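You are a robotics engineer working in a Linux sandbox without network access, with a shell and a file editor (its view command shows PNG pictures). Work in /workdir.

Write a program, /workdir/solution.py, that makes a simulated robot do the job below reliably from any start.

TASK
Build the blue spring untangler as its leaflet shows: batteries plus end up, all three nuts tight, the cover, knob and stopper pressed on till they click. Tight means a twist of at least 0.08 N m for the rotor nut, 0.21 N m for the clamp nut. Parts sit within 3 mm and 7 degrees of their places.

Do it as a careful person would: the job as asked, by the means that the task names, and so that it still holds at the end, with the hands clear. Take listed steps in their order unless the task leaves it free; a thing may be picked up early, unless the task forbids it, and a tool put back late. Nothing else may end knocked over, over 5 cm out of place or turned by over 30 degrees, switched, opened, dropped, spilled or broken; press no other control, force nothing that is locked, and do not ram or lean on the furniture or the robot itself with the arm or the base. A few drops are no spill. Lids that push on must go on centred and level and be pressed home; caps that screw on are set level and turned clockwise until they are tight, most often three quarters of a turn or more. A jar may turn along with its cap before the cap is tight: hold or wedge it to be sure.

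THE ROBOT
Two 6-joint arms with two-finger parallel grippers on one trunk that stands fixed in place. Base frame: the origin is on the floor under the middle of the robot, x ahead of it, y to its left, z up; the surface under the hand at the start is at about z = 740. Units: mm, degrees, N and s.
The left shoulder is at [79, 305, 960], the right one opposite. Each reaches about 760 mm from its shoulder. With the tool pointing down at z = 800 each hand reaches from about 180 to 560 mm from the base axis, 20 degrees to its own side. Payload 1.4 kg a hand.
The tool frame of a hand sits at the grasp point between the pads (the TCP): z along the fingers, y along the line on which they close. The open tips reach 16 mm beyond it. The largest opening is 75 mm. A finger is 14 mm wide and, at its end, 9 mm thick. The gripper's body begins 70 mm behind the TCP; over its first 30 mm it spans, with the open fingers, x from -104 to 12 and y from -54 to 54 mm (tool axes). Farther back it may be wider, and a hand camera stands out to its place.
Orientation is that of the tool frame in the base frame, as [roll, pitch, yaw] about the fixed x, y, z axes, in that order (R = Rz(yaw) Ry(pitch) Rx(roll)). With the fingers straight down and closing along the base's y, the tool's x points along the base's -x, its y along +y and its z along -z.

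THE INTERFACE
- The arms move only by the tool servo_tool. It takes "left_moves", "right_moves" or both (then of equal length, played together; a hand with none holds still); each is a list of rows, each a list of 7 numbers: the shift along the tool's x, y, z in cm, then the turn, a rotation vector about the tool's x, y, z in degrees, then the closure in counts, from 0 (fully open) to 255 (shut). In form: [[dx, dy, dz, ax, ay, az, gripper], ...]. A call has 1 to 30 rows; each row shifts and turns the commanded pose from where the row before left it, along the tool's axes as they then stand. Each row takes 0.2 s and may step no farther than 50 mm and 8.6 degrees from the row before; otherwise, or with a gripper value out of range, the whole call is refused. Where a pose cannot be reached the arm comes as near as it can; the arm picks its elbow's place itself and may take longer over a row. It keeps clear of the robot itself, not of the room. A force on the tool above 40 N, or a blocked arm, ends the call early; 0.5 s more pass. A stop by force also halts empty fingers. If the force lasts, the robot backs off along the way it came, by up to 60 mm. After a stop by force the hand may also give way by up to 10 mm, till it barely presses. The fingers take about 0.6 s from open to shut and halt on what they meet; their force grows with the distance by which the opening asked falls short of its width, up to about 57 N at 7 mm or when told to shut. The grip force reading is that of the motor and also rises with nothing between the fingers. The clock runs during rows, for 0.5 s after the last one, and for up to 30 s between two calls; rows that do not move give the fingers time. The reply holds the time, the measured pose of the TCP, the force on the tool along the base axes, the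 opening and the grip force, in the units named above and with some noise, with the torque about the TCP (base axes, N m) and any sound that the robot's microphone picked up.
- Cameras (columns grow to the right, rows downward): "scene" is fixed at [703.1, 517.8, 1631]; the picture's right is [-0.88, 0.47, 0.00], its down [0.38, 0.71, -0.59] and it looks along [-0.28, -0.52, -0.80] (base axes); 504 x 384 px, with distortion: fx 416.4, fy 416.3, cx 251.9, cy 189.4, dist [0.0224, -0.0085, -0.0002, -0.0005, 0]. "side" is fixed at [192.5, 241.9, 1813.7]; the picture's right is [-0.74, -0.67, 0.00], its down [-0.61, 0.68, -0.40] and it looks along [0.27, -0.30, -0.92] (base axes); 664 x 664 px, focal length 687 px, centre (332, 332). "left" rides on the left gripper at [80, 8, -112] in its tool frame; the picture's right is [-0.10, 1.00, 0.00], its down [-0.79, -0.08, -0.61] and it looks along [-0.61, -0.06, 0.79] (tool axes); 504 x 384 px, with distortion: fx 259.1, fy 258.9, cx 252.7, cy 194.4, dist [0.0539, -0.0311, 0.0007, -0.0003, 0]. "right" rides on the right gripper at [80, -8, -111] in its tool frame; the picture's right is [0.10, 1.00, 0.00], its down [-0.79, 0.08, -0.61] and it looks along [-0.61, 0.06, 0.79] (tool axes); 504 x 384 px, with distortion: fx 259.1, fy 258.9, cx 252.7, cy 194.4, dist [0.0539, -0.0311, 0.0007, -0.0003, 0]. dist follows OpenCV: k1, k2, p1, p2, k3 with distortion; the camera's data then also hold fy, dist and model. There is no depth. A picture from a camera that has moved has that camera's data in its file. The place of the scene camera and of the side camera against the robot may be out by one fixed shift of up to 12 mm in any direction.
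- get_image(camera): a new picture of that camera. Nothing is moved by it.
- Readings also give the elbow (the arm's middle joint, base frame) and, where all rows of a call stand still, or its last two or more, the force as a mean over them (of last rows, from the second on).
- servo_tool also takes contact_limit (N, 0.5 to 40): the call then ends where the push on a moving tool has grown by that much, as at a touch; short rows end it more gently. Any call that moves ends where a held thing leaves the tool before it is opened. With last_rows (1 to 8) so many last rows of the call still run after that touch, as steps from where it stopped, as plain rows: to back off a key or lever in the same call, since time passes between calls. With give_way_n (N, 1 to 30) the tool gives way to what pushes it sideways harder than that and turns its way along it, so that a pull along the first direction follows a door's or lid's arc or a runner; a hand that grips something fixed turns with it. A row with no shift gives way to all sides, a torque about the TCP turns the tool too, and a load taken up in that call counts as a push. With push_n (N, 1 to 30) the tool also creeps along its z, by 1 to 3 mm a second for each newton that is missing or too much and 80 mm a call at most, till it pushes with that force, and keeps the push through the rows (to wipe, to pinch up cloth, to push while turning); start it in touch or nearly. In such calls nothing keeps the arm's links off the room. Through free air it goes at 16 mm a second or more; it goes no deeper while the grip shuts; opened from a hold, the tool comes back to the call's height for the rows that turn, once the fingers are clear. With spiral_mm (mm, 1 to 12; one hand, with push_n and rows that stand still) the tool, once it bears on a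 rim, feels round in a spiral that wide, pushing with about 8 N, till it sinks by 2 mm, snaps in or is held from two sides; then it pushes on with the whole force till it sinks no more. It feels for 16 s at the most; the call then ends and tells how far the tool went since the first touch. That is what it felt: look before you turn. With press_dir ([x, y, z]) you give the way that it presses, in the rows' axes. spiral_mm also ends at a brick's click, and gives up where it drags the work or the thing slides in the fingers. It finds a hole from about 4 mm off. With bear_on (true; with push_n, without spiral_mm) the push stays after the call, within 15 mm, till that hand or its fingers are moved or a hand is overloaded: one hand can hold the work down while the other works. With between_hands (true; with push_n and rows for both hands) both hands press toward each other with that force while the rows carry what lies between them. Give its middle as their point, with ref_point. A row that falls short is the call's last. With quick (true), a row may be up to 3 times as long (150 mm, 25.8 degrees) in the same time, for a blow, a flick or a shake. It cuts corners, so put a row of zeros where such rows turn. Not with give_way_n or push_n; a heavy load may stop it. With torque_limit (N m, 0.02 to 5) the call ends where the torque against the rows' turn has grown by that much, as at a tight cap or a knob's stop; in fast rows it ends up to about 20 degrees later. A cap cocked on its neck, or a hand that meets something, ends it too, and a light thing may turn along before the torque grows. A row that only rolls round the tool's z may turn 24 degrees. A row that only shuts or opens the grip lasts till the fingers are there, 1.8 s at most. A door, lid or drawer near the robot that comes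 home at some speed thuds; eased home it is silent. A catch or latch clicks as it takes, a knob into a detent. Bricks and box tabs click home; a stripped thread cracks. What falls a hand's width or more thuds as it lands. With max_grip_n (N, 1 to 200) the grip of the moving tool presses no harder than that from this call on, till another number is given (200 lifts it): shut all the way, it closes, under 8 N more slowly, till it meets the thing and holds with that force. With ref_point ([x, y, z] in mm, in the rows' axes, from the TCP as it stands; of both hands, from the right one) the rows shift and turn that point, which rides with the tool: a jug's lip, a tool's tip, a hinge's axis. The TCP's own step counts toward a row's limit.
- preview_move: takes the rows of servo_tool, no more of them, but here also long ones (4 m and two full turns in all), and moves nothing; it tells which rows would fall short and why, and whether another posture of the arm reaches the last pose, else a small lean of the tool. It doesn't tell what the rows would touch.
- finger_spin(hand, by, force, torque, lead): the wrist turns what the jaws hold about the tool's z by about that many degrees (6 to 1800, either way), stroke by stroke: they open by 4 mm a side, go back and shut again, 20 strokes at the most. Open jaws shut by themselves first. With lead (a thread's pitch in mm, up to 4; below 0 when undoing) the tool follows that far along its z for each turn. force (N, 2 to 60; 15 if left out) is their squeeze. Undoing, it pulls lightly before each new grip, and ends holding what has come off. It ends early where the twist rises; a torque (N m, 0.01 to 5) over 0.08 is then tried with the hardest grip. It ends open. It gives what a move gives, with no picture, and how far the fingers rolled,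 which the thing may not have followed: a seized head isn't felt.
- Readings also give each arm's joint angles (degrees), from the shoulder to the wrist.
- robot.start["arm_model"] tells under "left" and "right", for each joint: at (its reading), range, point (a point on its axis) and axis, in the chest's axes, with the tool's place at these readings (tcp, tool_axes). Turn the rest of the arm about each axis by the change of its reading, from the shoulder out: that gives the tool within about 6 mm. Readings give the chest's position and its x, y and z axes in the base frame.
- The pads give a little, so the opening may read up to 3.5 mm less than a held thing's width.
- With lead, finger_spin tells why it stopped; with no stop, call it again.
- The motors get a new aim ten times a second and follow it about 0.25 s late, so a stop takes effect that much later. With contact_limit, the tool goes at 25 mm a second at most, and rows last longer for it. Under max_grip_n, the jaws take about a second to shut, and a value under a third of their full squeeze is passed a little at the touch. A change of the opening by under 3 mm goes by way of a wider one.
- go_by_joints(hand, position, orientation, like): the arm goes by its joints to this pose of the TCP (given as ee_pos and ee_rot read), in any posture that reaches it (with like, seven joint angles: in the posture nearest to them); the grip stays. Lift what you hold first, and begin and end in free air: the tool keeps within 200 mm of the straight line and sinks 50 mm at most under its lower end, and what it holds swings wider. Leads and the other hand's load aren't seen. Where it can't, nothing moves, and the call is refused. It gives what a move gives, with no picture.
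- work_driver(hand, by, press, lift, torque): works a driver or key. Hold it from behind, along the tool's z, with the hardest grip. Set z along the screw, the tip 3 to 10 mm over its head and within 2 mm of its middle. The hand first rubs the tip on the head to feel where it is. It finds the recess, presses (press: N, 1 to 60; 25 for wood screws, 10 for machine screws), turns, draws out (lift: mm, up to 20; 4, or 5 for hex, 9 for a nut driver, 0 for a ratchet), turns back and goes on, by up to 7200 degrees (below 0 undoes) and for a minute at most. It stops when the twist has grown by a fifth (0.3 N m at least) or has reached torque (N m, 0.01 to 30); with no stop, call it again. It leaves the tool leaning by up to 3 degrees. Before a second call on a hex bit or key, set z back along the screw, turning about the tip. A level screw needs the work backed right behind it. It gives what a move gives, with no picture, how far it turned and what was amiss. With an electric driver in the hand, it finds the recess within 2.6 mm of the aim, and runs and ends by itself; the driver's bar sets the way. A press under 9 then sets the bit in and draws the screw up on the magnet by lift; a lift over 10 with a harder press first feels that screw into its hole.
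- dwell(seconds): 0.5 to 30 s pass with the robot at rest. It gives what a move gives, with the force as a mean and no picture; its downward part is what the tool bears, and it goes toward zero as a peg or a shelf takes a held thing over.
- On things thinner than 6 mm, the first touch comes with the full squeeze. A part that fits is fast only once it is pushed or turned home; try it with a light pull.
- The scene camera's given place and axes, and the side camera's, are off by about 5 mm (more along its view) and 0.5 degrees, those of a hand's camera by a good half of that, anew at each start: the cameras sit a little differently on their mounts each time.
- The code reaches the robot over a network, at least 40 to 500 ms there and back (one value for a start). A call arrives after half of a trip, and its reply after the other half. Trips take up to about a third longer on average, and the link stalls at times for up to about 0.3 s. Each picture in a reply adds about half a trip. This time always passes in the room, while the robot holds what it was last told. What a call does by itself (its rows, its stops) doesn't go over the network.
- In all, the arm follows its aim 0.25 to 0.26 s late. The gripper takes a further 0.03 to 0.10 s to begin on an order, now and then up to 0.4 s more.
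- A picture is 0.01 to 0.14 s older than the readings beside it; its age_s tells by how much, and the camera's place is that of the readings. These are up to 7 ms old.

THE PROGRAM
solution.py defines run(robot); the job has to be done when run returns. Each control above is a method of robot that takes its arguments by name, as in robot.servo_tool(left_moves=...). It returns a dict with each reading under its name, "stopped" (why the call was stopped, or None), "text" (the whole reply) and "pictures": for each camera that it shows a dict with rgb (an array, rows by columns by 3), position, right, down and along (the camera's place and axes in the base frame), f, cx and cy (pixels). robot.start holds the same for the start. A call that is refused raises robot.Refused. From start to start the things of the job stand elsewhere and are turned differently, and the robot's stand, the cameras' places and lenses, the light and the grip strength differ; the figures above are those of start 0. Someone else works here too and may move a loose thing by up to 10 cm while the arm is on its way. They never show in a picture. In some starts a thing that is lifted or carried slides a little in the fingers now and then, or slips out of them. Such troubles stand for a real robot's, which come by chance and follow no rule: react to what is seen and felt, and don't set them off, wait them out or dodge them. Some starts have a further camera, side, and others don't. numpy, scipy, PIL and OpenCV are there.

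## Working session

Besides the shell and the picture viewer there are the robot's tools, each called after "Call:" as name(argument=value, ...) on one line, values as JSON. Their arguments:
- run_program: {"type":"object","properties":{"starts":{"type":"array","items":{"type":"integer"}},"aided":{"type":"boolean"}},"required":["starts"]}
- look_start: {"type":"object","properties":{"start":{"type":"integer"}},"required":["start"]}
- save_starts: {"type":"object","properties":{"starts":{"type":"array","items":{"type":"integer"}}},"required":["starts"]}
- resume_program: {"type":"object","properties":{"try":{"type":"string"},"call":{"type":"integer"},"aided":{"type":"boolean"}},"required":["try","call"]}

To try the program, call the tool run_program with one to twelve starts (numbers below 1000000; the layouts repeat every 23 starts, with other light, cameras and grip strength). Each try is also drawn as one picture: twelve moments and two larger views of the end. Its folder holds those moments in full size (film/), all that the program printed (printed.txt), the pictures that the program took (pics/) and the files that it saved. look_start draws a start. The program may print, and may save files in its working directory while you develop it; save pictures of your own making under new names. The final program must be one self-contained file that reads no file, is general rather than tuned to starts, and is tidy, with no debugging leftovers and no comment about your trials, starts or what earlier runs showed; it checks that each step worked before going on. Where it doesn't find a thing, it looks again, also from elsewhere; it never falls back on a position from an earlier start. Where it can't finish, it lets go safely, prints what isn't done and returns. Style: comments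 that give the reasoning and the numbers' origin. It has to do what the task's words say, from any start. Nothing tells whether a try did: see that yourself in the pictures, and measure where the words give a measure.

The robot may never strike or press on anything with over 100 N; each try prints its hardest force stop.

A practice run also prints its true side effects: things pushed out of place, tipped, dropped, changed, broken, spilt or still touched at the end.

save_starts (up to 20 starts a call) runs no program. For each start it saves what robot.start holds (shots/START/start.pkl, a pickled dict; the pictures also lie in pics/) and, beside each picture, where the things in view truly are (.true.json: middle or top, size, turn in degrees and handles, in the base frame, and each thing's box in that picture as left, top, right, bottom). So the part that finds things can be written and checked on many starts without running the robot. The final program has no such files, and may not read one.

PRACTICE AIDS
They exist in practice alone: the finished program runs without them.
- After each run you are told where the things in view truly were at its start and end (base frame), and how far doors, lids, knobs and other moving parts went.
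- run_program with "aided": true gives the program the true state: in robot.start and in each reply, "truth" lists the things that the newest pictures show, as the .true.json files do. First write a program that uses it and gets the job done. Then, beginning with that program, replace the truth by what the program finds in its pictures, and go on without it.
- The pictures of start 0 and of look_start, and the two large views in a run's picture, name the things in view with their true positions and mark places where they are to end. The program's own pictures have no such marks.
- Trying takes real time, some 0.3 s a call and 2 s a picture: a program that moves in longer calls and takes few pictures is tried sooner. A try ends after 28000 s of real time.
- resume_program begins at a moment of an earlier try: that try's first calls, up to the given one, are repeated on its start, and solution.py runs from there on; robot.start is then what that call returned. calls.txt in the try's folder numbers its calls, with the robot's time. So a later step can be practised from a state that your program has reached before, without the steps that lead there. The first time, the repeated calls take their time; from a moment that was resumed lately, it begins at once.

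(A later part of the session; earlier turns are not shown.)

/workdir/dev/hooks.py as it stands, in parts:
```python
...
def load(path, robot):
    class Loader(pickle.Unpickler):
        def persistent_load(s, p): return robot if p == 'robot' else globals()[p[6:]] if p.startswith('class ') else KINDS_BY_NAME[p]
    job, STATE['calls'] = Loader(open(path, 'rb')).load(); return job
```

```bash
cd /workdir; cat src/6_workshop.py src/8_job.py
```

```text
# ---------------------------------------------------------------- looking and getting about

def union(meshes):
    return sum(meshes[1:], meshes[0])


class Workshop(Bench):
    """The bench with the two arms: pictures that correct the belief, and ways through the air.

    focus is the part that the belief follows; holder is the arm that has it, if any.
    """

    LEVEL = pose([[0, 0, 1], [1, 0, 0], [0, 1, 0]], 0)  # a hand's camera hangs upside down

    def __init__(self, robot):
        belief = Belief()
        super().__init__(belief, [Arm(robot, belief, hand) for hand in ('left', 'right')])
        self.robot, self.focus, self.holder, self.offset = robot, None, None, np.eye(4)

    def other(self, arm):
        return self.arms[arm is self.arms[0]]

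    def attend(self, part, mm, degrees):
        """Follow a part that rests somewhere, known this well along and about the base's axes."""
        middle = shift(*part.middle())
        self.focus, self.holder, self.offset = part, None, inv(middle) @ part.T
        turns = part.kind.fold or lean(part.T) % 170 > 10
        self.belief.reset('part', middle, spread(mm, degrees * np.array([1, 1, 1 if turns else 0.01])))

    def anchor(self, q=None):
        return (self.holder.tool(q) if self.holder else self.belief['base']) @ self.belief['part'] @ self.offset

    def placed(self):
        """The pose of the part in focus in the base's frame, brought up to date."""
        self.focus.T = inv(self.belief.base()) @ self.anchor().T
        return self.focus.T

    def built(self):
        return union([BASE] + [part.kind.mesh.at(part.T) for part in self.parts if part.fitted and part is not self.focus])

    def loose(self, *without):
        if self.focus:
            self.placed()
        return [part.kind.mesh.at(self.world(part.T)) for part in self.parts
                if part not in without and (not part.fitted or part is self.focus)]

    def observe(self, view, mesh, anchor, others, least=0.55):
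        """Fit a mesh, whose pose anchor() estimates, among the other meshes; learn from the fit if it is good."""
        def predict():
            return view.arm.camera(view.q).inv() @ anchor()

        expected, scene = predict().T, Scene(union(others).at(inv(view.arm.camera(view.q).T)))
        doubt = self.belief.doubt(predict()) + spread(0.25, 0.15)
        corners = mesh.V[::1 + len(mesh.V) // 12]
        moved = [view.pixel(move(expected @ twist(x), corners)) for x in np.vstack([np.zeros(6), np.linalg.cholesky(doubt).T])]
        pixels = np.median(norm(norm(np.array(moved[1:]) - moved[0]).T))
        starts = [expected]
        if pixels > 4:
            reach = int(min(3 * pixels, 80))
            starts += [best_shift(view, mesh, Rz(roll) @ expected, reach, scene) for roll in ((-4, 0, 4) if pixels > 12 else (0,))]
        sigmas = (4, 3, 2, 1.5, 1, 0.7) if pixels > 4 else (3, 2, 1.2, 0.7) if pixels > 1.8 else (2, 1.4, 1, 0.7)
        step = 3.0 if len(mesh.V) > 600 else 2.0
        fit = max((Fit(view, mesh, expected, doubt, scene, start, sigmas, step) for start in starts), key=lambda fit: fit.proof)
        fit.good = fit.share >= least and fit.count >= 20
        if fit.good:
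            self.belief.learn(predict, fit, doubt)
            view.T = view.arm.camera(view.q).T
        return fit

    def see_base(self, view):
        return self.observe(view, self.built(), lambda: self.belief['base'], self.loose() + [arm.mesh() for arm in self.arms])

    def see_focus(self, view):
        others = self.loose(self.focus) + [self.built().at(self.belief.base())] + [arm.mesh() for arm in self.arms]
        fit = self.observe(view, self.focus.kind.mesh, self.anchor, others)
        self.placed()
        return fit

    def see_fingers(self, view):
        arm = view.arm
        return self.observe(view, fingers(arm.width), arm.tool, [PALM.at(arm.tool().T)])

    def look(self, arm):
        """A picture of the part in focus; whether that was where it should be."""
        view = arm.view()
        self.see_base(view)
        return self.see_focus(view).good

    def cargo(self, arm, q):
        """Points of the arm at the reading q, with what it holds."""
        if arm is not self.holder:
            return arm.points(q)
        return np.vstack([arm.points(q), move(self.anchor(q).T, self.focus.kind.points[::4])])

    def clearance(self, arm, *postures):
        """A function of the arm's reading: its distance from the room, and from the other arm in those postures.

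        The other arm counts 15 mm larger, since the robot keeps a distance of its own.
        """
        room = cKDTree(self.obstacles(self.focus if self.holder else None))
        mates = [cKDTree(self.cargo(self.other(arm), q)) for q in postures]

        def gap(q):
            P = self.cargo(arm, q)
            return min([P[:, 2].min() - TABLE, room.query(P, distance_upper_bound=70)[0].min()]
                       + [mate.query(P, distance_upper_bound=85)[0].min() - 15 for mate in mates])

        return gap

    def route(self, arm, goal, margin, *postures):
        """Postures through which to go, as low as keeps the margin, and by how much they fall short of it."""
        def raised(q, level):
            while forward(arm.side, q)[2, 3] < level and q[1] > -40:
                q = np.minimum(q + [0, -2, 0, 2, 0, 0], np.maximum(HIGHEST - 5, q))
            return q

        gap, ends, best = self.clearance(arm, *postures), np.array([arm.q, goal]), (np.inf, [])
        at_ends = [min(gap(q), margin) - 3 for q in ends]
        tucked = [np.array([q[0], -5, 105, 55, q[4] / 2, q[5]]) for q in ends]
        for middle in ([], tucked):
            for level in (0, 830, 880, 930, 980, 1040):
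                via = [raised(arm.q, level), *middle, raised(goal, level)]
                corners, lack = [arm.q] + via + [goal], 0
                for a, b in zip(corners, corners[1:]):
                    for q in np.linspace(a, b, 2 + int((np.abs(b - a) / [2, 2, 3, 5, 5, 10]).max()))[1:]:
                        if lack < best[0]:
                            wanted = min(margin, *(at_ends + 2 * np.abs(q - ends).max(1) / 3))
                            lack = max(lack, wanted - gap(q))
                if lack < best[0]:
                    best = lack, [q for before, q in zip(corners, via) if np.abs(q - before).max() > 0.1]
                if best[0] <= 0:
                    return best
        return best

    def travel(self, arm, goal, then=None, margin=20, within=None):
        """Go to the reading goal; the other arm makes room if it is in the way there or at the reading then."""
        if not np.isfinite(goal).all():
            raise Setback('out of reach')
        mate = self.other(arm)
        near = cKDTree(mate.points())
        crowded = min(near.query(self.cargo(arm, q))[0].min() for q in (goal, goal if then is None else then)) < 35
        lack, via = (np.inf, []) if crowded else self.route(arm, goal, margin, mate.q)
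        if lack > 0 and mate is not self.holder and np.abs(mate.q - self.parking(mate)).max() > 5:
            self.park(mate)
            lack, via = self.route(arm, goal, margin, mate.q)
        if lack > margin / 2:
            raise Setback('no free way')
        pace = 0.75 if arm is self.holder else 1.0
        if within:
            arm.settle(goal, within, via, pace)
        else:
            arm.send(via + [goal, goal], pace)

    @staticmethod
    def parking(arm):
        return np.array([45 * arm.side, -10, 100, 60, 0, 0])

    def park(self, arm):
        goal = self.parking(arm)
        arm.send(self.route(arm, goal, 25, self.other(arm).q)[1] + [goal])

    def vantage(self, arm, points, elevations, distances, unlike=(), postures=(), margin=25):
        """The cost and the reading of the best place from which to see the points (world).

        It should look along none of the directions unlike, and keep clear of the other arm in those postures.
        The points are put 22 degrees off the camera's axis, in the middle of what the fingers leave free.
        """
        target = points.mean(0)
        azimuth, elevation, distance, roll = (x.ravel() for x in np.meshgrid(
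            bearing(target - shoulder(arm.side)) + np.arange(-120, 121, 15), elevations, distances, (-45, -20, 0, 20, 45)))
        sight = Rz(azimuth) @ Ry(elevation)
        cameras = sight @ self.LEVEL @ Rz(roll) @ Rx(-22)
        cameras[:, :3, 3] = target - distance[:, None] * sight[:, :3, 0]
        q = arm.joints(cameras @ inv(arm.lens))
        cost = strain(q) + (distance / 120) ** 2 + np.abs(elevation - elevations[0]) / 15
        cost += np.nan_to_num(np.abs(q - arm.q)).sum(1) / 200
        for direction in unlike:
            cost += 5 * (sight[:, :3, 0] @ unit(direction)) ** 4
        gap, best = self.clearance(arm, *postures), (np.inf, None)
        things = union([self.built().at(self.belief.base())] + self.loose(self.focus) + [self.other(arm).mesh(x) for x in postures[:1]])
        for k in np.argsort(cost)[:250]:
            if cost[k] >= best[0]:
                break
            room = gap(q[k])
            if room >= margin:
                P = move(inv(cameras[k]), points)
                hidden = np.mean((1 - Scene(things.at(inv(cameras[k]))).cast(P)[1]) * P[:, 2] > 3)
                total = cost[k] + 8 * hidden + max(1 - (room - margin) / 15, 0)
                best = (total, q[k]) if total < best[0] else best
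        return best

    def find_base(self):
        """From a fixed camera: the largest patch of the base's blue, then the shape's edges."""
        pictures = self.robot.start['pictures']
        for camera in ('scene', 'scene', 'side'):
            if camera not in self.robot.start['pictures']:
                break
            view = View((pictures or self.robot.get_image(camera=camera)['pictures'])[camera])
            hue, saturation, _ = cv2.split(cv2.cvtColor(view.rgb, cv2.COLOR_RGB2HSV))
            blue = cv2.morphologyEx(((hue > 95) & (hue < 112) & (saturation > 70)).astype(np.uint8), cv2.MORPH_OPEN, np.ones((5, 5)))
            _, _, stats, centres = cv2.connectedComponentsWithStats(blue)
            fits = []
            for k in 1 + np.argsort(-stats[1:, 4])[:2]:
                for yaw in (0, -10, 10):
                    middle = view.on_plane(centres[k], TABLE + 30)[0]
                    T = inv(view.T) @ shift(*middle[:2], TABLE) @ Rz(yaw) @ shift(33, -28, 0)
                    fits.append(Fit(view, BASE, T, spread((30, 30, 5), (0.5, 0.5, 8)), None,
                                    best_shift(view, BASE, T, 10), (2, 1.2, 1, 0.7), 2.0))
            fit = max(fits, key=lambda fit: fit.proof, default=None)
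            if fit and fit.share > 0.55:
                T = view.T @ fit.T
                self.belief.reset('base', shift(*T[:2, 3], TABLE) @ Rz(bearing(T[:, 0])), spread((15, 15, 0), (0, 0, 2)))
                return
            pictures = None
            for arm in self.arms:
                arm.send([np.array([arm.q[0], -10, 100, 60, 0, 0]), self.parking(arm)])
        raise Setback('the base is not to be seen')

    def calibrate(self, arm):
        """Pictures of the base from several sides, and of the fingers at several openings, tell the arm's errors.

        Until the first of them the hand may be 40 mm off, so it keeps well away.
        """
        points, sights, good = move(self.belief.base(), BASE.points(40)), [], 0
        for opening, elevations in zip((75, 20, 48, 75, 30, 75, 60), ((55,), (35,), (60,), (40,)) * 2):
            margin = 30 if good else 65
            arm.opening = opening
            q = self.vantage(arm, points, elevations + (45,), (270, 330, 400), sights, margin=margin)[1]
            self.travel(arm, q, margin=margin)
            view = arm.view()
            self.see_fingers(view)
            good += self.see_base(view).good
            sights.append(points.mean(0) - view.T[:3, 3])
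            if good == 4:
                return
        raise Setback(f'the {arm.hand} camera does not make out the base')


# ---------------------------------------------------------------- the job

class Job(Workshop):
    def inspect(self, part):
        """Measure a loose part from two sides."""
        self.attend(part, (3, 3, 1), np.array([0.7, 0.7, 6]))
        points, sights = move(self.world(part.T), part.kind.points[::12]), []
        for elevations in ((55, 40), (35, 50)):
            ways = [(*self.vantage(arm, points, elevations, (160, 210, 270, 340), sights), arm) for arm in self.arms]
            _, q, arm = min(ways, key=lambda way: way[0])
            arm.opening = 75
            self.travel(arm, q)
            if not self.look(arm):
                raise Setback(f'the {part.kind.name} is not where it was')
            sights.append(points.mean(0) - arm.camera().T[:3, 3])

    def take(self, part, carry):
        arm = carry.arm
        part.T = inv(self.belief.base()) @ carry.start
        self.attend(part, (2, 2, 0.6), np.array([0.5, 0.5, 2]))
        part.tried.append(carry.start @ carry.reach)

        def goal():
            return self.anchor().T @ carry.reach

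        arm.opening, arm.sag = carry.opening, np.zeros(6)
        self.travel(arm, arm.joints(up(RISE) @ goal()), arm.joints(goal()), within=4)
        for height in (18, 0, 0):
            if not self.look(arm):
                raise Setback(f'the {part.kind.name} is not where it was')
            if arm.miss(arm.joints(up(height) @ goal()), 0.9) > 1.9:
                arm.glide(up(height) @ goal(), 2.5 if height else 1.4, upright=0.4 if height else 0.9)
        arm.grip(0, 30)
        if not -4.5 < arm.width - carry.width < 2:
            raise Setback(f'the fingers closed to {arm.width} mm on the {part.kind.name}')
        # the pads centre and square the part; along them it stays as it was
        off = untwist(inv(arm.tool().T) @ goal()) * [1, 0, 1, 0, 1, 0]
        self.holder, self.offset = arm, inv(carry.G)
        self.belief.reset('part', twist(off), spread((1.5, 0.4, 1.5), (1, 2, 1)))
        arm.glide(up(RISE) @ arm.tool().T, 5)
        self.look(arm)

    def bringing(self, T):
        """The tool pose that puts the held part at T in the base's frame."""
        return self.world(T) @ inv(self.anchor().T) @ self.holder.tool().T

    def watch(self, T, height):
        """Send the other arm to where it sees the held part go down from this height to T."""
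        arm, watcher = self.holder, self.other(self.holder)
        low = self.focus.kind.points[self.focus.kind.points[:, 2] < 20][::5]
        points = move(self.world(up(height) @ T), low)
        postures = [arm.joints(up(z) @ self.bringing(T)) for z in (height, 0, RISE)]
        ray = points.mean(0) - arm.camera(postures[0]).T[:3, 3]
        q = self.vantage(watcher, points, (25, 15, 38), (200, 240, 290, 350), [ray * [1, 1, 0]], postures)[1]
        if q is not None:
            watcher.opening = 75
            self.travel(watcher, q)

    def align(self, T, within):
        """Bring the held part to T by what both cameras show."""
        arm, kind = self.holder, self.focus.kind
        for attempt in range(4):
            if not any([self.look(self.other(arm)), self.look(arm)]):
                raise Setback(f'the {kind.name} is not to be made out in the hand')
            error = untwist(inv(T) @ self.placed())
            tilt, rim = math.degrees(norm(error[3:5])), abs(error[5]) * kind.radius * bool(kind.fold)
            if max(norm(error[:2]), abs(error[2]) / 3, tilt, rim * 2) < within * (1 + attempt / 4):
                return
            arm.glide(self.bringing(T), within)

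    def height(self, seat):
        return self.placed()[2, 3] - seat[2, 3]

    def bear(self, T, forces, radii=0.0):
        return self.holder.bear(self.bringing(T), self.world(T)[:3, 3], forces, radii)

    def insert(self, step, seat):
        """Down into the seat; for a part that clicks or screws, only as far as it goes by itself."""
        arm = self.holder
        under = self.obstacles(self.focus)
        under = under[norm(under[:, :2] - self.world(seat)[:2, 3]) < step.kind.radius - 2]
        clear = under[:, 2].max() - self.world(seat)[2, 3] + 6
        hover, catch = step.depth + 6, up(step.depth - 1) @ seat
        top = max(RISE, clear + 5)
        self.travel(arm, arm.joints(up(top) @ self.bringing(seat)), arm.joints(self.bringing(seat)), within=4)
        self.watch(seat, hover)
        if clear > hover + 3:
            self.align(up(top) @ seat, 2)
        else:
            self.look(arm)
        for attempt in range(4):
            arm.glide(self.bringing(up(hover) @ seat), 2, 5)
            self.align(up(hover) @ seat, 1.5)
            self.bear(catch, np.r_[np.linspace(0, 2.2, 10), [2.2] * 4], 1.5 * np.sin(np.linspace(0, math.pi, 14)))
            if self.height(seat) > step.depth - 3:
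                self.bear(catch, np.interp(range(54), [0, 30, 48], [0.8, 1.2, 2.5]), np.interp(range(54), [0, 30, 50], [1, 5, 0]))
            if self.height(seat) < step.depth - 3:
                self.bear(seat, [0.5, 1, 1.5, 2, 2, 2])
                if self.height(seat) > 1.5 and not (step.click or step.torque):
                    self.bear(seat, [4] * 18, 3 * np.sin(np.linspace(0, math.pi, 18)))
                if self.height(seat) < 1.5 or step.click or step.torque:
                    return
        raise Setback(f'the {step.kind.name} does not go in')

    def press(self, seat):
        arm = self.holder
        rest = arm.joints(self.bringing(seat))
        for force in (5, 10, 15, 20, 25):
            push = arm.straining([0, 0, -force], self.anchor().T[:3, 3])
            heard = arm.send([rest + push] * 3, 0.3)
            if 'click' in heard:
                break
        arm.send([rest], 0.3)

    def let_go(self, opening):
        arm = self.holder
        arm.sag = np.zeros(6)
        arm.send([arm.q])
        self.placed()
        self.attend(self.focus, (1.2, 1.2, 2), np.array([2, 2, 3]))
        arm.grip(opening)
        arm.glide(up(RISE) @ arm.tool().T, 5, 6)

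    def fit(self, step):
        for _ in range(6):
            part = min((part for part in self.parts if part.kind is step.kind and not part.fitted), key=lambda part: lean(part.T))
            self.inspect(part)
            part, carry, final = self.plan(part, step)
            if carry is None:
                raise Setback(f'no grip on the {part.kind.name}')
            end = inv(self.belief.base()) @ carry.end
            self.take(part, carry)
            arm = carry.arm
            if final:
                self.insert(step, end)
                if step.click:
                    self.press(end)
                if step.torque:
                    self.screw(step, end, carry)
                self.let_go(carry.release)
                self.look(arm)
                self.look(self.other(arm))
                part.T = shift(*part.T[:2, 3], end[2, 3]) @ Rz(bearing(part.T[:, 0]))
                part.fitted, step.part = True, part
                return
            self.travel(arm, arm.joints(up(RISE) @ self.bringing(end)), arm.joints(self.bringing(end)), within=4)
            self.look(arm)
            arm.glide(up(6) @ self.bringing(end), 2)
            self.bear(end, [0.5, 1, 1, 1])
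            self.let_go(carry.release)
```

```bash
cd /workdir; cat dev/hooks.py dev/run1.py; cat p1.py; cat sh.py
```

```text
# ================================================================ development only
import pickle, time, os, traceback, sys
np.set_printoptions(precision=1, suppress=True, linewidth=200)
LOG = open('log.txt', 'a', buffering=1)
STATE = dict(calls=0, pics=0, job=None, t=0, depth=0, truth={})
def log(*a): print(f"{STATE['calls']:4d} {STATE['t']:5.0f}s" + ' ' * STATE['depth'], *a, file=LOG)
def six(x): return np.r_[x[:3], np.degrees(x[3:])]
def where(T): return f"{T[:3, 3]} lean {lean(T):.1f} yaw {bearing(T[:, 0]):.1f}"
class Spy:
    def __init__(s, robot): s.r, s.start, s.Refused = robot, robot.start, robot.Refused
    def __getattr__(s, name):
        def call(**k):
            try: r = getattr(s.r, name)(**k)
            except s.r.Refused as e:
                log('REFUSED', name, e); raise
            STATE['calls'] += 1; STATE['t'] = r.get('time_s', STATE['t']); STATE['pics'] += name == 'get_image'
            if name == 'get_image': STATE['seen'] = r.get('truth')
            keys = set(k for k in r)
            extra = [l for l in r['text'].split('\n') if l.split(':')[0] not in keys and l.strip() and name != 'get_image']
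            if extra or r.get('stopped'): log('  text:', r.get('stopped'), extra)
            if 'sound' in r['text'] or 'click' in r['text']: log('  heard', [l for l in r['text'].split('\n') if 'sound' in l or 'click' in l])
            for k2 in r:
                if k2 not in s.start and 'mean' not in k2 and k2 not in ('truth', 'taken') and 'allow' not in k2: log('  key:', k2, r[k2])
            return r
        return call
def overlay(view, mesh, T, others, name, k=3):
    uv = view.pixel(move(T, mesh.V)); lo = np.clip(uv.min(0) - 25, 0, view.size - 30).astype(int); hi = np.clip(uv.max(0) + 25, lo + 30, view.size).astype(int)
    k = int(np.clip(520 // (hi - lo).max(), 1, 5))
    im = cv2.resize((255 * (view.rgb[lo[1]:hi[1], lo[0]:hi[0]] / 255.) ** .7).astype('uint8'), None, fx=k, fy=k, interpolation=cv2.INTER_CUBIC)[..., ::-1].copy()
    e = Edges(view, mesh, T, others, 2.5)
    for (u, v), o in zip(view.pixel(move(T, e.P)) - lo, e.sign == 0): cv2.circle(im, (int(((u + .5) * k - .5) * 16), int(((v + .5) * k - .5) * 16)), 11, (0, 255, 0) if o else (0, 0, 255), -1, cv2.LINE_AA, 4)
    os.makedirs('fits', exist_ok=True); cv2.imwrite(f'fits/{name}.jpg', im[::-1, ::-1], [cv2.IMWRITE_JPEG_QUALITY, 92])
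_observe = Workshop.observe
def observe(self, view, mesh, anchor, others, *a, **k):
    before = (view.arm.camera(view.q).inv() @ anchor()); sd = six(np.sqrt(np.diag(self.belief.doubt(before)))); scene = Scene(union(others).at(inv(view.arm.camera(view.q).T)))
    fit = _observe(self, view, mesh, anchor, others, *a, **k)
    name = 'base' if len(mesh.V) > 600 else 'fingers' if mesh.tone[0] < 0 else 'part'
    if fit.count:
        log(f"  {view.arm.hand[0]} {name} {'ok ' if fit.good else 'BAD'} sh {fit.share:.2f} pr {fit.proof:.2f} n {fit.count} d {norm(fit.T[:3, 3]):.0f} dx {six(untwist(inv(before.T) @ fit.T))} sd {sd}" + (f" -> {where(self.placed())}" if name == 'part' else ''))
        if name == 'part' or not fit.good or STATE['pics'] < 10: overlay(view, mesh, fit.T, scene, f"{STATE['calls']:04d}_{name}")
    if name != 'fingers':
        with open('views.pkl', 'ab') as f: pickle.dump((STATE['calls'], STATE['pics'], view.arm.hand, name, fit.good, inv(self.belief.base()) @ view.T, self.focus and (self.focus.kind.name, self.focus.T, bool(self.holder)), view.arm.width, view.q), f)
    return fit
Workshop.observe = observe
def traced(cls, name, after=None):
    f = getattr(cls, name)
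    def g(self, *a, **k):
        d = [x.kind.name if hasattr(x, 'kind') else x.hand if isinstance(x, Arm) else round(float(x), 1) if np.isscalar(x) and not isinstance(x, str) else '' for x in a]
        if not after: log(name, *d)
        STATE['depth'] += 1
        try: r = f(self, *a, **k)
        finally: STATE['depth'] -= 1
        if after: log(name, *d, after(self, r, *a))
        return r
    setattr(cls, name, g)
def carry_text(c):
    if c is None: return 'NONE'
    T = c.start @ c.G; U = c.end @ c.G; f = lambda T: f"{bearing(-T[:3, 0]):.0f}/{math.degrees(math.asin(-T[2, 0])):.0f}"
    return f"{c.arm.hand} cost {c.cost:.0f} {f(T)}>{f(U)} open {c.opening:.0f}/{c.release:.0f} tcp {c.G[:3, 3]}"
for n in ('inspect', 'take', 'insert', 'align', 'press', 'let_go', 'watch', 'calibrate', 'screw', 'survey', 'recover', 'set_down', 'check', 'search'):
    if hasattr(Job, n): traced(Job, n)
traced(Job, 'plan', lambda s, r, *a: f"{r[0].kind.name} {carry_text(r[1])} final {r[2]} cpu {time.process_time():.0f}")
for n in ('bear',): traced(Job, n, lambda s, r, *a: f"{where(s.placed())} w {s.holder.width} F {s.holder.reply[s.holder.hand + '_wrist_force']}")
traced(Job, 'travel', lambda s, r, arm, q, *a: f"{q} miss {arm.miss(q):.1f}")
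traced(Job, 'park', lambda *a: '')
traced(Arm, 'grip', lambda s, r, *a: f"w {s.width} force {s.reply[s.hand + '_grasp_force']}")
_settle = Arm.settle
def settle(self, q, *a, **k):
    c = STATE['calls']; _settle(self, q, *a, **k); log(f"  settle calls {STATE['calls'] - c} miss {self.miss(q):.1f} sag {np.round(self.sag * 10)}")
Arm.settle = settle
KN = {'battery cell': CELL, 'beater peg': PEG, 'spacer ring': SPACER, 'beater rotor': ROTOR, 'untangler drum': DRUM, 'outlet chute': SLIDE, 'spring cup': BIN, 'drum plate': PLATE, 'feed hopper': HOPPER, 'battery cover': COVER, 'speed knob': DIAL, 'rotor nut': ROTOR_NUT, 'clamp nut': CLAMP_NUT}
KINDS_BY_NAME = {k.name: k for k in (*KN.values(), STOPPER)}
def true_pose(t):
    k = KN[t['name']]; R = Rz(t['yaw'] + (0 if k is CLAMP_NUT else 90))
    if t['tilt'] > 10: return shift(*t['centre'][:2], 740) @ R @ k.rests[1]
    return shift(*t['centre'][:2], t['foot_top_z'][0]) @ R
def true_base(B): return shift(535.4 if B[0, 3] < 560 else 585.4, round((B[1, 3] - 54.5) / 50) * 50 + 54.5, 740)
class Saver(pickle.Pickler):
    def persistent_id(s, o):
        if isinstance(o, Spy): return 'robot'
        if isinstance(o, Kind): return o.name
        if isinstance(o, type) and o.__name__ in globals() and globals()[o.__name__] is o and o.__module__ == Job.__module__: return 'class ' + o.__name__
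def save(job, tag):
    with open(f"state_{STATE['calls']:04d}_{tag}.pkl", 'wb') as f: Saver(f).dump((job, STATE['calls']))
def load(path, robot):
    class Loader(pickle.Unpickler):
        def persistent_load(s, p): return robot if p == 'robot' else globals()[p[6:]] if p.startswith('class ') else KINDS_BY_NAME[p]
    job, STATE['calls'] = Loader(open(path, 'rb')).load(); return job
def screw(self, step, seat, carry): raise Setback('stop at nut')
Job.screw = screw
def run(robot):
    robot = Spy(robot); job = Job(robot)
    try:
        job.find_base(); log('base', where(job.belief.base()))
        for arm in job.arms: job.calibrate(arm)
        B = job.belief.base(); log('base', where(B), [(n, job.belief.value[n] if 'offsets' in n else six(untwist(job.belief.value[n]))) for n in job.belief.NAMES[2:]])
        TB = true_base(B)
        job.parts = [Part(KN[t['name']], inv(TB) @ true_pose(t)) for t in robot.start['truth'] if t['name'] in KN]
        log('survey')
        for y in (-330, -120, 110, 330):
            arm = job.arms[int(B[1, 3] + y < 0)]
            for x in (-170, -10, 130):
                if x > 100 and abs(y) < 200: continue
                pts = move(B, np.array([[x + a, y + b, 10] for a in (-60, 0, 60) for b in (-90, 0, 90)]))
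                arm.opening = 75
                job.travel(arm, job.vantage(arm, pts, (65, 50, 35), (290, 360), margin=60)[1], margin=40)
                v = arm.view(); job.see_base(v)
                with open('survey.pkl', 'ab') as f: pickle.dump((STATE['pics'], arm.hand, inv(job.belief.base()) @ v.T, arm.tool().T, v.T, job.belief.base()), f)
        for step in job.steps[:7]:
            save(job, step.kind.name.replace(' ', '_')); log('STEP', step.kind.name); job.fit(step)
    except Exception as e:
        log(traceback.format_exc()[-600:]); print(repr(e))
    try: save(job, 'end')
    except Exception as e: log('save', e)
    print('cpu', time.process_time(), STATE['calls'], STATE['pics'])
import sys,time,pickle
for f in ('1_geometry','2_shapes','5_planner'): exec(open(f'src/{f}.py').read())
np.set_printoptions(precision=1,suppress=True,linewidth=170)
L=pickle.load(open('layouts.pkl','rb'))
KN={'battery cell':CELL,'beater peg':PEG,'spacer ring':SPACER,'beater rotor':ROTOR,'untangler drum':DRUM,'outlet chute':SLIDE,'spring cup':BIN,'drum plate':PLATE,'feed hopper':HOPPER,'battery cover':COVER,'speed knob':DIAL,'rotor nut':ROTOR_NUT,'clamp nut':CLAMP_NUT}
def true_base(s):
    x,y=L[s][0][:2,3];return shift(535.4 if x<560 else 585.4,round((y-8-54.5)/50)*50+54.5,740)
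def true_pose(t):
    k=KN[t['name']];R=Rz(t['yaw']+(0 if k is CLAMP_NUT else 90))
    if t['tilt']>10: return shift(*t['centre'][:2],740)@R@k.rests[1]
    return shift(*t['centre'][:2],t['foot_top_z'][0])@R
class A:
    def __init__(s,side): s.side=side
    def joints(s,T): return backward(s.side,T)
class Bf:
    def __init__(s,B): s.B=B
    def base(s): return s.B
def desc(c):
    T=c.start@c.G;U=c.end@c.G;f=lambda T:f"{bearing(-T[:3,0]+T[:3,2]*0):.0f}/{math.degrees(math.asin(-T[2,0])):.0f}"
    return f"{'LR'[c.arm.side<0]} {c.cost:.0f} {f(T)}>{f(U)}"
if __name__=='__main__':
  for s in [int(a) for a in sys.argv[1:]] or range(23):
    B=true_base(s);b=Bench(Bf(B),[A(1),A(-1)]);t0=time.time()
    b.parts=[Part(KN[t['name']],inv(B)@true_pose(t)) for t in L[s][1]];b.parts.append(Part(STOPPER,shift(-250,-400,0)));out=[]
    def do(p,c):
        p.T=inv(B)@c.end
        if lean(p.T)<10: p.T=shift(*p.T[:2,3],0)@Rz(bearing(p.T[:,0]))
    for k in range(4):
        p=b.hemmed_in()
        if p is None: break
        c=b.aside(p,b.obstacles(p));out.append(f'early {p.kind.name} '+(desc(c) if c else 'NONE'))
        if c is None: break
        do(p,c)
    for st in b.steps:
        p=min([p for p in b.parts if p.kind is st.kind and not p.fitted],key=lambda p:lean(p.T));txt=[]
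        for k in range(5):
            o,c,final=b.plan(p,st)
            if c is None: txt.append(f'NONE at {p.T[:2,3]} r={min(norm((B@p.T)[:2,3]-shoulder(x)[:2]) for x in (1,-1)):.0f}');break
            txt.append(('' if o is p else o.kind.name+' ')+desc(c)+('' if np.allclose(c.G,c.reach) else ' skew%.0f'%np.degrees(norm(untwist(inv(c.G)@c.reach)[3:]))));do(o,c)
            if final: break
        p.T=b.seat(st);p.fitted=True;st.part=p
        if len(txt)>1 or c is None or c.cost>12: out.append(f"{st.kind.name}: "+' | '.join(txt))
    print(s,B[:2,3],f'{time.time()-t0:.0f}s','; '.join(out),flush=True)
import sys,cv2,glob,numpy as np
fs=[f for a in sys.argv[2:] for f in sorted(glob.glob(a))];n=int(sys.argv[1]);ims=[cv2.imread(f) for f in fs]
S=min(1560//n,max(max(i.shape[:2]) for i in ims))
ims=[cv2.resize(i,None,fx=S/max(i.shape[:2]),fy=S/max(i.shape[:2]),interpolation=cv2.INTER_AREA) if max(i.shape[:2])>S else i for i in ims]
for f,i in zip(fs,ims): cv2.putText(i,f.split('/')[-1][:-4],(2,12),0,.45,(255,255,0))
h=max(i.shape[0] for i in ims);w=max(i.shape[1] for i in ims)
ims=[cv2.copyMakeBorder(i,0,h-i.shape[0],0,w-i.shape[1],0) for i in ims];ims+=[ims[0]*0]*(-len(ims)%n)
cv2.imwrite('/workdir/v/a.png',np.vstack([np.hstack(ims[i:i+n]) for i in range(0,len(ims),n)]))
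```

```bash
cd /workdir; grep -n "key:\|text:" runs/010_start*/log.txt | awk '{$1="";$2="";$3="";print}' | sort | uniq -c | sort -rn | head; sed -n 1,400p runs/010_start18/log.txt | grep -n -A75 "STEP speed" | cut -c1-200
```

```text
      1    key: heard snap
214: 211   516s STEP speed knob
215- 211   516s inspect speed knob
216- 212   521s  travel right  [ 17.8  21.5 122.8  16.6  -2.5  -6.7] miss 10.8
217- 213   521s    r base ok  sh 0.60 pr 0.52 n 440 d 300 dx [ 1.9  0.7 -3.  -0.3  0.5 -0. ] sd [1.2 1.5 1.4 0.3 0.3 0.3]
218- 213   521s    r part ok  sh 1.00 pr 0.97 n 90 d 166 dx [-0.3 -2.8  0.5 -0.   0.2  0. ] sd [3.  3.  1.1 0.7 0.7 0.2] -> [-170.   -55.4    0.4] lean 0.2 yaw -65.0
219- 214   526s   park right 
220- 215   530s  travel left  [-53.7  60.3  58.7  27.4 -21.5 -21.3] miss 8.5
221- 216   530s    l base ok  sh 0.67 pr 0.57 n 375 d 215 dx [-2.3 -5.   0.4 -1.   0.3 -0.8] sd [1.9 1.7 1.2 0.3 0.3 0.3]
222- 216   530s    l part ok  sh 0.88 pr 0.84 n 78 d 174 dx [ 2.4  1.8  0.7 -0.3 -0.4  0.2] sd [0.8 0.6 0.9 0.7 0.6 0.2] -> [-168.7  -55.8    0.6] lean 0.2 yaw -65.0
223- 216   530s plan speed knob speed knob speed knob right cost 1 25/15>80/15 open 42/42 tcp [ 0.  0. 21.] final True cpu 62
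224- 216   530s take speed knob 
225- 217   540s   park left 
226- 218   546s     settle calls 1 miss 2.0 sag [0. 0. 0. 0. 0. 0.]
227- 218   546s  travel right   [ 18.9  19.9 122.7  23.2  -0.6   5.4] miss 2.0
228- 219   546s    r base ok  sh 0.71 pr 0.60 n 166 d 323 dx [-0.3 -0.1 -1.2  0.4  0.2 -0.4] sd [1.1 1.7 1.2 0.3 0.3 0.3]
229- 219   546s    r part ok  sh 1.00 pr 0.97 n 69 d 189 dx [ 0.1  1.2  0.1 -0.   0.1  0. ] sd [2.1 2.1 0.8 0.5 0.5 0.2] -> [-167.6  -55.4    0.7] lean 0.2 yaw -65.0
230- 220   550s    settle calls 1 miss 1.0 sag [0. 0. 0. 0. 0. 0.]
231- 221   550s    r base ok  sh 0.67 pr 0.55 n 145 d 309 dx [-0.2  0.  -0.7 -0.   0.  -0. ] sd [0.9 1.7 0.9 0.2 0.2 0.3]
232- 221   550s    r part ok  sh 0.99 pr 0.95 n 77 d 165 dx [-0.1 -0.6  0.1  0.  -0.  -0. ] sd [0.6 0.7 0.7 0.5 0.5 0.2] -> [-167.8  -55.6    0.8] lean 0.2 yaw -65.0
233- 223   556s    settle calls 2 miss 0.9 sag [ 2.  0.  2. -2. -0. -1.]
234- 224   556s    r base BAD sh 0.54 pr 0.41 n 76 d 302 dx [-0.2  0.5  0.   0.2  0.  -0.1] sd [0.9 2.  0.8 0.2 0.2 0.3]
235- 224   556s    r part ok  sh 1.00 pr 0.97 n 82 d 152 dx [-0.8 -0.4 -0.1  0.  -0.1  0.1] sd [1.4 0.7 0.7 0.5 0.5 0.3] -> [-168.   -55.6    0.9] lean 0.2 yaw -65.0
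236- 225   558s  grip 0.0 30.0 w 25.0 force 28.7
237- 226   562s    settle calls 1 miss 2.0 sag [ 2.  0.  2. -2. -0. -1.]
238- 227   562s    r base ok  sh 0.73 pr 0.63 n 145 d 322 dx [ 1.9 -0.7 -1.4  0.2  0.1 -0.5] sd [0.9 1.6 1.  0.2 0.2 0.3]
239- 227   562s    r part ok  sh 0.95 pr 0.93 n 63 d 153 dx [-0.   1.  -1.  -0.3 -0.1  0. ] sd [0.6 1.7 1.5 2.  1.  1. ] -> [-169.6  -55.8   43.8] lean 0.8 yaw -64.9
240- 227   562s insert speed knob 
241- 228   568s     settle calls 1 miss 2.5 sag [ 2.  0.  2. -2. -0. -1.]
242- 228   568s  travel right   [33.  46.7 71.3 52.6  8.9 45. ] miss 2.5
243- 228   568s  watch  12.9
244- 229   568s    r base ok  sh 0.70 pr 0.61 n 843 d 204 dx [-0.7  1.9  0.2  0.5  0.2  0.2] sd [1.2 1.2 1.  0.3 0.3 0.3]
245- 229   568s    r part ok  sh 0.92 pr 0.89 n 63 d 152 dx [ 0.  -0.6  0.5  0.2 -0.1 -0. ] sd [0.3 0.8 0.7 1.8 0.8 1. ] -> [-82.5  92.7  70.4] lean 0.4 yaw -10.8
246- 231   578s    settle calls 2 miss 0.9 sag [ 1. -1.  0. -1. -1. -1.]
247- 231   578s  align  0.5
248- 233   578s     r base ok  sh 0.66 pr 0.58 n 863 d 178 dx [ 0.1 -1.6  0.6  0.1 -0.3 -0.3] sd [0.8 1.4 0.7 0.2 0.2 0.3]
249- 233   578s     r part ok  sh 0.89 pr 0.87 n 64 d 152 dx [-0.  -0.3  0.1  0.3  0.  -0. ] sd [0.2 0.6 0.5 1.6 0.8 1. ] -> [-83.7  95.6  41.9] lean 0.5 yaw -9.8
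250- 237   590s     settle calls 4 miss 1.3 sag [ 1. -1.  1. -3. -2. -0.]
251- 239   590s     r base ok  sh 0.67 pr 0.59 n 868 d 179 dx [-0.1 -0.1  0.4 -0.  -0.2 -0. ] sd [0.7 1.4 0.6 0.2 0.2 0.2]
252- 239   590s     r part ok  sh 0.89 pr 0.87 n 65 d 151 dx [-0.  -0.1  0.   0.3 -0.  -0. ] sd [0.2 0.5 0.4 1.5 0.8 1. ] -> [-82.   94.7  43.6] lean 0.3 yaw -10.1
253- 243   601s     settle calls 4 miss 3.4 sag [ 1. -1. -0. -4. -1.  1.]
254- 245   601s     r base ok  sh 0.65 pr 0.58 n 853 d 179 dx [-0.6  0.7  0.2 -0.  -0.1  0. ] sd [0.7 1.4 0.6 0.2 0.2 0.2]
255- 245   601s     r part ok  sh 0.92 pr 0.90 n 65 d 151 dx [-0.  -0.1  0.1  0.1  0.  -0. ] sd [0.2 0.5 0.4 1.4 0.7 1. ] -> [-84.9  93.5  41.3] lean 0.5 yaw -9.9
256- 249   613s     settle calls 4 miss 2.0 sag [ 0. -1.  3. -4. -1.  1.]
257- 251   613s     r base ok  sh 0.67 pr 0.59 n 866 d 179 dx [ 0.4 -1.3  0.2  0.  -0.1 -0.1] sd [0.8 1.8 0.5 0.2 0.2 0.3]
258- 251   613s     r part ok  sh 0.92 pr 0.90 n 65 d 151 dx [-0.  -0.1  0.   0.2  0.  -0. ] sd [0.2 0.5 0.4 1.4 0.7 1. ] -> [-81.3  95.6  43.6] lean 0.3 yaw -10.0
259- 255   625s     settle calls 4 miss 3.9 sag [ 0. -2. -2. -2. -2.  1.]
260- 257   625s     r base ok  sh 0.66 pr 0.58 n 860 d 177 dx [-0.   0.4  0.4  0.1 -0.1  0.1] sd [0.8 2.  0.6 0.2 0.2 0.3]
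261- 257   625s     r part ok  sh 0.94 pr 0.91 n 65 d 151 dx [-0.  -0.1  0.1  0.1  0.  -0. ] sd [0.1 0.4 0.3 1.3 0.7 1. ] -> [-83.8  93.1  38.8] lean 0.2 yaw -10.1
262- 261   637s     settle calls 4 miss 3.9 sag [ 0.  1. -2. -2. -1.  1.]
263- 262   640s  lower 12.9 [-76.9  96.4  38.8] lean 1.3 yaw -10.0 w 25.0 F [1.0, 1.4, -0.1]
264- 263   646s  wiggle 1.5 2.0 [-76.1  96.7  38.3] lean 1.1 yaw -9.7 w 25.0 F [-1.2, -1.2, 1.1]
265- 264   652s  wiggle 1.5 3.5 [-74.6  97.9  38.4] lean 1.2 yaw -9.5 w 25.0 F [0.8, 0.7, -0.4]
266- 265   655s    settle calls 1 miss 0.8 sag [ 0.  1. -2. -2. -1.  1.]
267- 265   655s  align  0.5
268- 267   655s     r base ok  sh 0.66 pr 0.59 n 866 d 178 dx [-0.4 -0.1  0.3  0.  -0.1 -0.1] sd [1.  2.3 0.8 0.2 0.2 0.3]
269- 267   655s     r part ok  sh 0.94 pr 0.91 n 65 d 151 dx [-0.  -0.1  0.   0.1  0.  -0. ] sd [0.1 0.4 0.3 1.2 0.7 1. ] -> [-81.1  94.9  42.6] lean 0.3 yaw -9.9
270- 271   667s     settle calls 4 miss 1.9 sag [ 0.  0.  1. -5. -2.  1.]
271- 273   667s     r base ok  sh 0.66 pr 0.58 n 868 d 179 dx [ 0.  -0.   0.3  0.  -0.1 -0. ] sd [0.6 1.  0.5 0.2 0.2 0.2]
272- 273   667s     r part ok  sh 0.94 pr 0.91 n 65 d 151 dx [-0.  -0.1  0.   0.2  0.  -0. ] sd [0.1 0.4 0.3 1.2 0.7 1. ] -> [-81.3  94.8  43.3] lean 0.3 yaw -10.0
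273- 277   679s     settle calls 4 miss 0.9 sag [ 0.  2. -2. -4. -2. -1.]
274- 279   679s     r base ok  sh 0.69 pr 0.60 n 862 d 179 dx [-0.3  0.3  0.3  0.  -0.1  0. ] sd [0.7 1.1 0.6 0.2 0.2 0.2]
275- 279   679s     r part ok  sh 0.94 pr 0.91 n 65 d 151 dx [-0.  -0.   0.   0.1  0.  -0. ] sd [0.1 0.4 0.3 1.2 0.6 1. ] -> [-81.5  93.7  42.9] lean 0.2 yaw -9.9
276- 283   691s     settle calls 4 miss 1.9 sag [ 0. -0.  0. -5. -2. -1.]
277- 285   691s     r base ok  sh 0.67 pr 0.59 n 862 d 178 dx [ 0.5 -0.6  0.1  0.1 -0.1 -0.1] sd [0.8 1.9 0.5 0.2 0.2 0.3]
278- 285   691s     r part ok  sh 0.94 pr 0.91 n 65 d 151 dx [-0. -0.  0.  0.  0.  0.] sd [0.1 0.3 0.3 1.1 0.6 1. ] -> [-81.6  93.4  40.8] lean 0.1 yaw -10.0
279- 287   697s     settle calls 2 miss 0.4 sag [ 0.  1. -4. -2. -2. -0.]
280- 289   697s     r base ok  sh 0.69 pr 0.60 n 861 d 179 dx [-0.4  0.7  0.1  0.  -0.1  0. ] sd [0.5 1.1 0.4 0.1 0.1 0.2]
281- 289   697s     r part ok  sh 0.94 pr 0.91 n 65 d 151 dx [-0.  -0.   0.   0.1  0.   0. ] sd [0.1 0.3 0.3 1.1 0.6 1. ] -> [-81.4  94.   42. ] lean 0.4 yaw -10.1
282- 290   701s  lower 10.1 [-80.7  94.4  35.1] lean 0.5 yaw -10.3 w 25.0 F [1.2, 0.6, 0.1]
283- 291   704s     key: heard snap
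284- 291   704s  lower 10.1 [-80.2  92.8  28.5] lean 0.5 yaw -10.4 w 25.0 F [-1.9, -1.3, -0.7]
285- 291   704s press 
286- 297   714s let_go 41.6
287- 299   717s  grip 41.6 w 41.8 force 0.2
288- 301   724s    settle calls 2 miss 0.8 sag [ 2.  3. -1. -2. -1. -1.]
289- 302   724s   r base ok  sh 0.68 pr 0.59 n 830 d 206 dx [-0.6  0.7 -0.6  0.2  0.4  0.1] sd [1.2 2.4 0.9 0.2 0.2 0.4]
```

View /workdir/start0/pics/000_side.png

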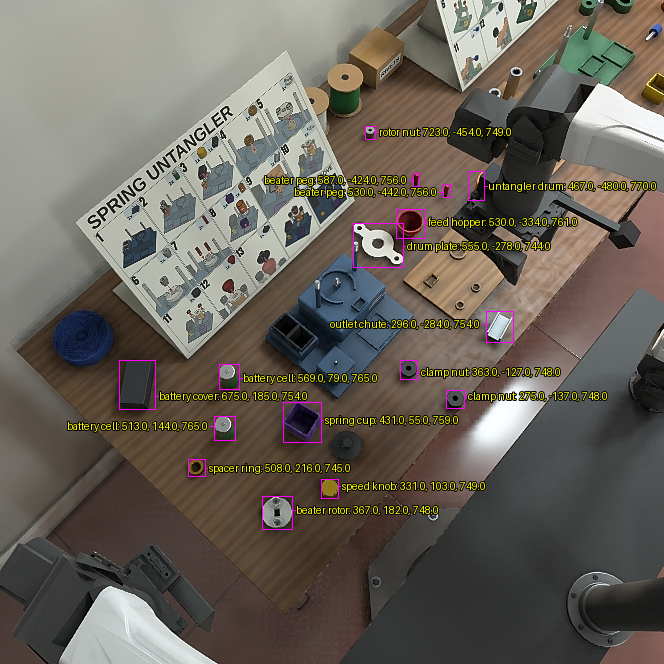

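```bash
cd /workdir; ls runs/010_start0/pics | head -30 | tr '\n' ' '; python3 - <<'E'
import pickle,cv2,numpy as np,glob
def loadall(p):
    f=open(p,'rb');o=[]
    while True:
        try:o.append(pickle.load(f))
        except EOFError:return o
S=loadall('runs/010_start0/survey.pkl');print([(s[0],s[1]) for s in S])
fs=sorted(glob.glob('runs/010_start0/pics/*.png'));print(len(fs),fs[:8])
E
cat t20.py | head -60
```

```text
000_left.json 000_left.png 000_right.json 000_right.png 000_scene.json 000_scene.png 000_side.json 000_side.png 004_left.json 004_left.png 007_left.json 007_left.png 009_left.json 009_left.png 012_left.json 012_left.png 017_right.json 017_right.png 020_right.json 020_right.png 022_right.json 022_right.png 025_right.json 025_right.png 028_right.json 028_right.png 030_right.json 030_right.png 033_right.json 033_right.png [(9, 'right'), (10, 'right'), (11, 'right'), (12, 'right'), (13, 'right'), (14, 'right'), (15, 'right'), (16, 'left'), (17, 'left'), (18, 'left')]
54 ['runs/010_start0/pics/000_left.png', 'runs/010_start0/pics/000_right.png', 'runs/010_start0/pics/000_scene.png', 'runs/010_start0/pics/000_side.png', 'runs/010_start0/pics/004_left.png', 'runs/010_start0/pics/007_left.png', 'runs/010_start0/pics/009_left.png', 'runs/010_start0/pics/012_left.png']
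exec(open('parts0.py').read())
V=pickle.load(open('views006.pkl','rb'));RES=pickle.load(open('partfits.pkl','rb'));MS={n:maker(n)(RES[n]) for n in RES}
F={};rng=np.random.default_rng(0);W=[]
for s,h,tag,pic,C,truth in V[::2]:
    v=View(pic,C);hand_mask(v,h);L=np.log(cv2.GaussianBlur(v.rgb.astype(np.float32),(0,0),.7)+10)
    f=np.dstack([L[...,0]-L[...,1],L[...,2]-L[...,1],L.mean(2)])
    g=np.mgrid[0:384,0:504][::-1].reshape(2,-1).T;Pw=v.on_plane(g,740).reshape(384,504,3)
    tab=(Pw[...,0]>260)&(Pw[...,0]<640)&(abs(Pw[...,1])<550)&(v.hidden==0)
    if tab.sum()<30000: continue
    wood=np.median(f[tab],0);W.append((s,h,*wood));f=f-wood
    for t in truth:
        if t['tilt']>5: continue
        M=MS[t['name']];c=move(inv(C),t['centre'])
        if c[2]<60 or c[2]>400: continue
        T0=inv(C)@pose(Rz(t['yaw']+90),(*t['centre'][:2],t['foot_top_z'][0]))
        if not v.free(v.pixel(move(T0,M.V))).all(): continue
        T,sc=best_shift(v,M,T0,12,step=2.);T,H,sh=fit_pose(v,M,T0,spread((8,8,3),(.7,.7,5)),start=T,sigmas=(2,1,.7),step=2.)
        if sh<.75: continue
        m=cv2.erode(v.paint(M,T),np.ones((3,3)))>0;x=f[m]
        if len(x): F.setdefault(t['name'],[]).append(x[rng.integers(len(x),size=60)])
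    x=f[tab];F.setdefault('table',[]).append(x[rng.integers(len(x),size=100)])
W=np.array([w[2:] for w in W]);print(W.mean(0),W.std(0))
pickle.dump(F,open('colours.pkl','wb'))
ims=[]
for k,x in F.items():
    x=np.vstack(x);im=np.full((400,480,3),255,'uint8');cv2.line(im,(200,0),(200,400),(200,200,200));cv2.line(im,(0,170),(480,170),(200,200,200))
    for a,b,l in x: cv2.circle(im,(int(200+a*150),int(170-b*110)),1,(int(np.clip(128-l*170,0,255)),60,int(np.clip(128+l*170,0,255))),-1)
    cv2.putText(im,k,(5,20),0,.7,(0,0,0),2);ims.append(im);print(k,len(x)//60,*[np.percentile(x[:,j],[10,50,90]) for j in range(3)])
sheet(ims,4,'v/a.png')
```

```bash
cd /workdir; cat > sv.py <<'E'
import pickle,cv2,numpy as np,glob,json,sys
def loadall(p):
    f=open(p,'rb');o=[]
    while True:
        try:o.append(pickle.load(f))
        except EOFError:return o
def hand_pics(run):
    fs=[f for f in sorted(glob.glob(run+'/pics/*.png'),key=lambda f:int(f.split('/')[-1].split('_')[0])) if not f.split('/')[-1].startswith('000')]
    return fs
def read_pic(f):
    j=json.load(open(f[:-4]+'.json'));j['rgb']=cv2.imread(f)[...,::-1].copy();return j
if __name__=='__main__':
    run=sys.argv[1];S=loadall(run+'/survey.pkl');fs=hand_pics(run)
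    ims=[cv2.imread(fs[s[0]-1])[::-1,::-1] for s in S];ims+=[ims[0]*0]*(-len(ims)%3)
    cv2.imwrite('v/a.png',np.vstack([np.hstack(ims[i:i+3]) for i in range(0,len(ims),3)]))
    print(read_pic(fs[8]).keys())
E
python3 sv.py runs/010_start0
```

```text
dict_keys(['position', 'right', 'down', 'along', 'f', 'cx', 'cy', 'fy', 'dist', 'model', 'age_s', 'rgb'])
```

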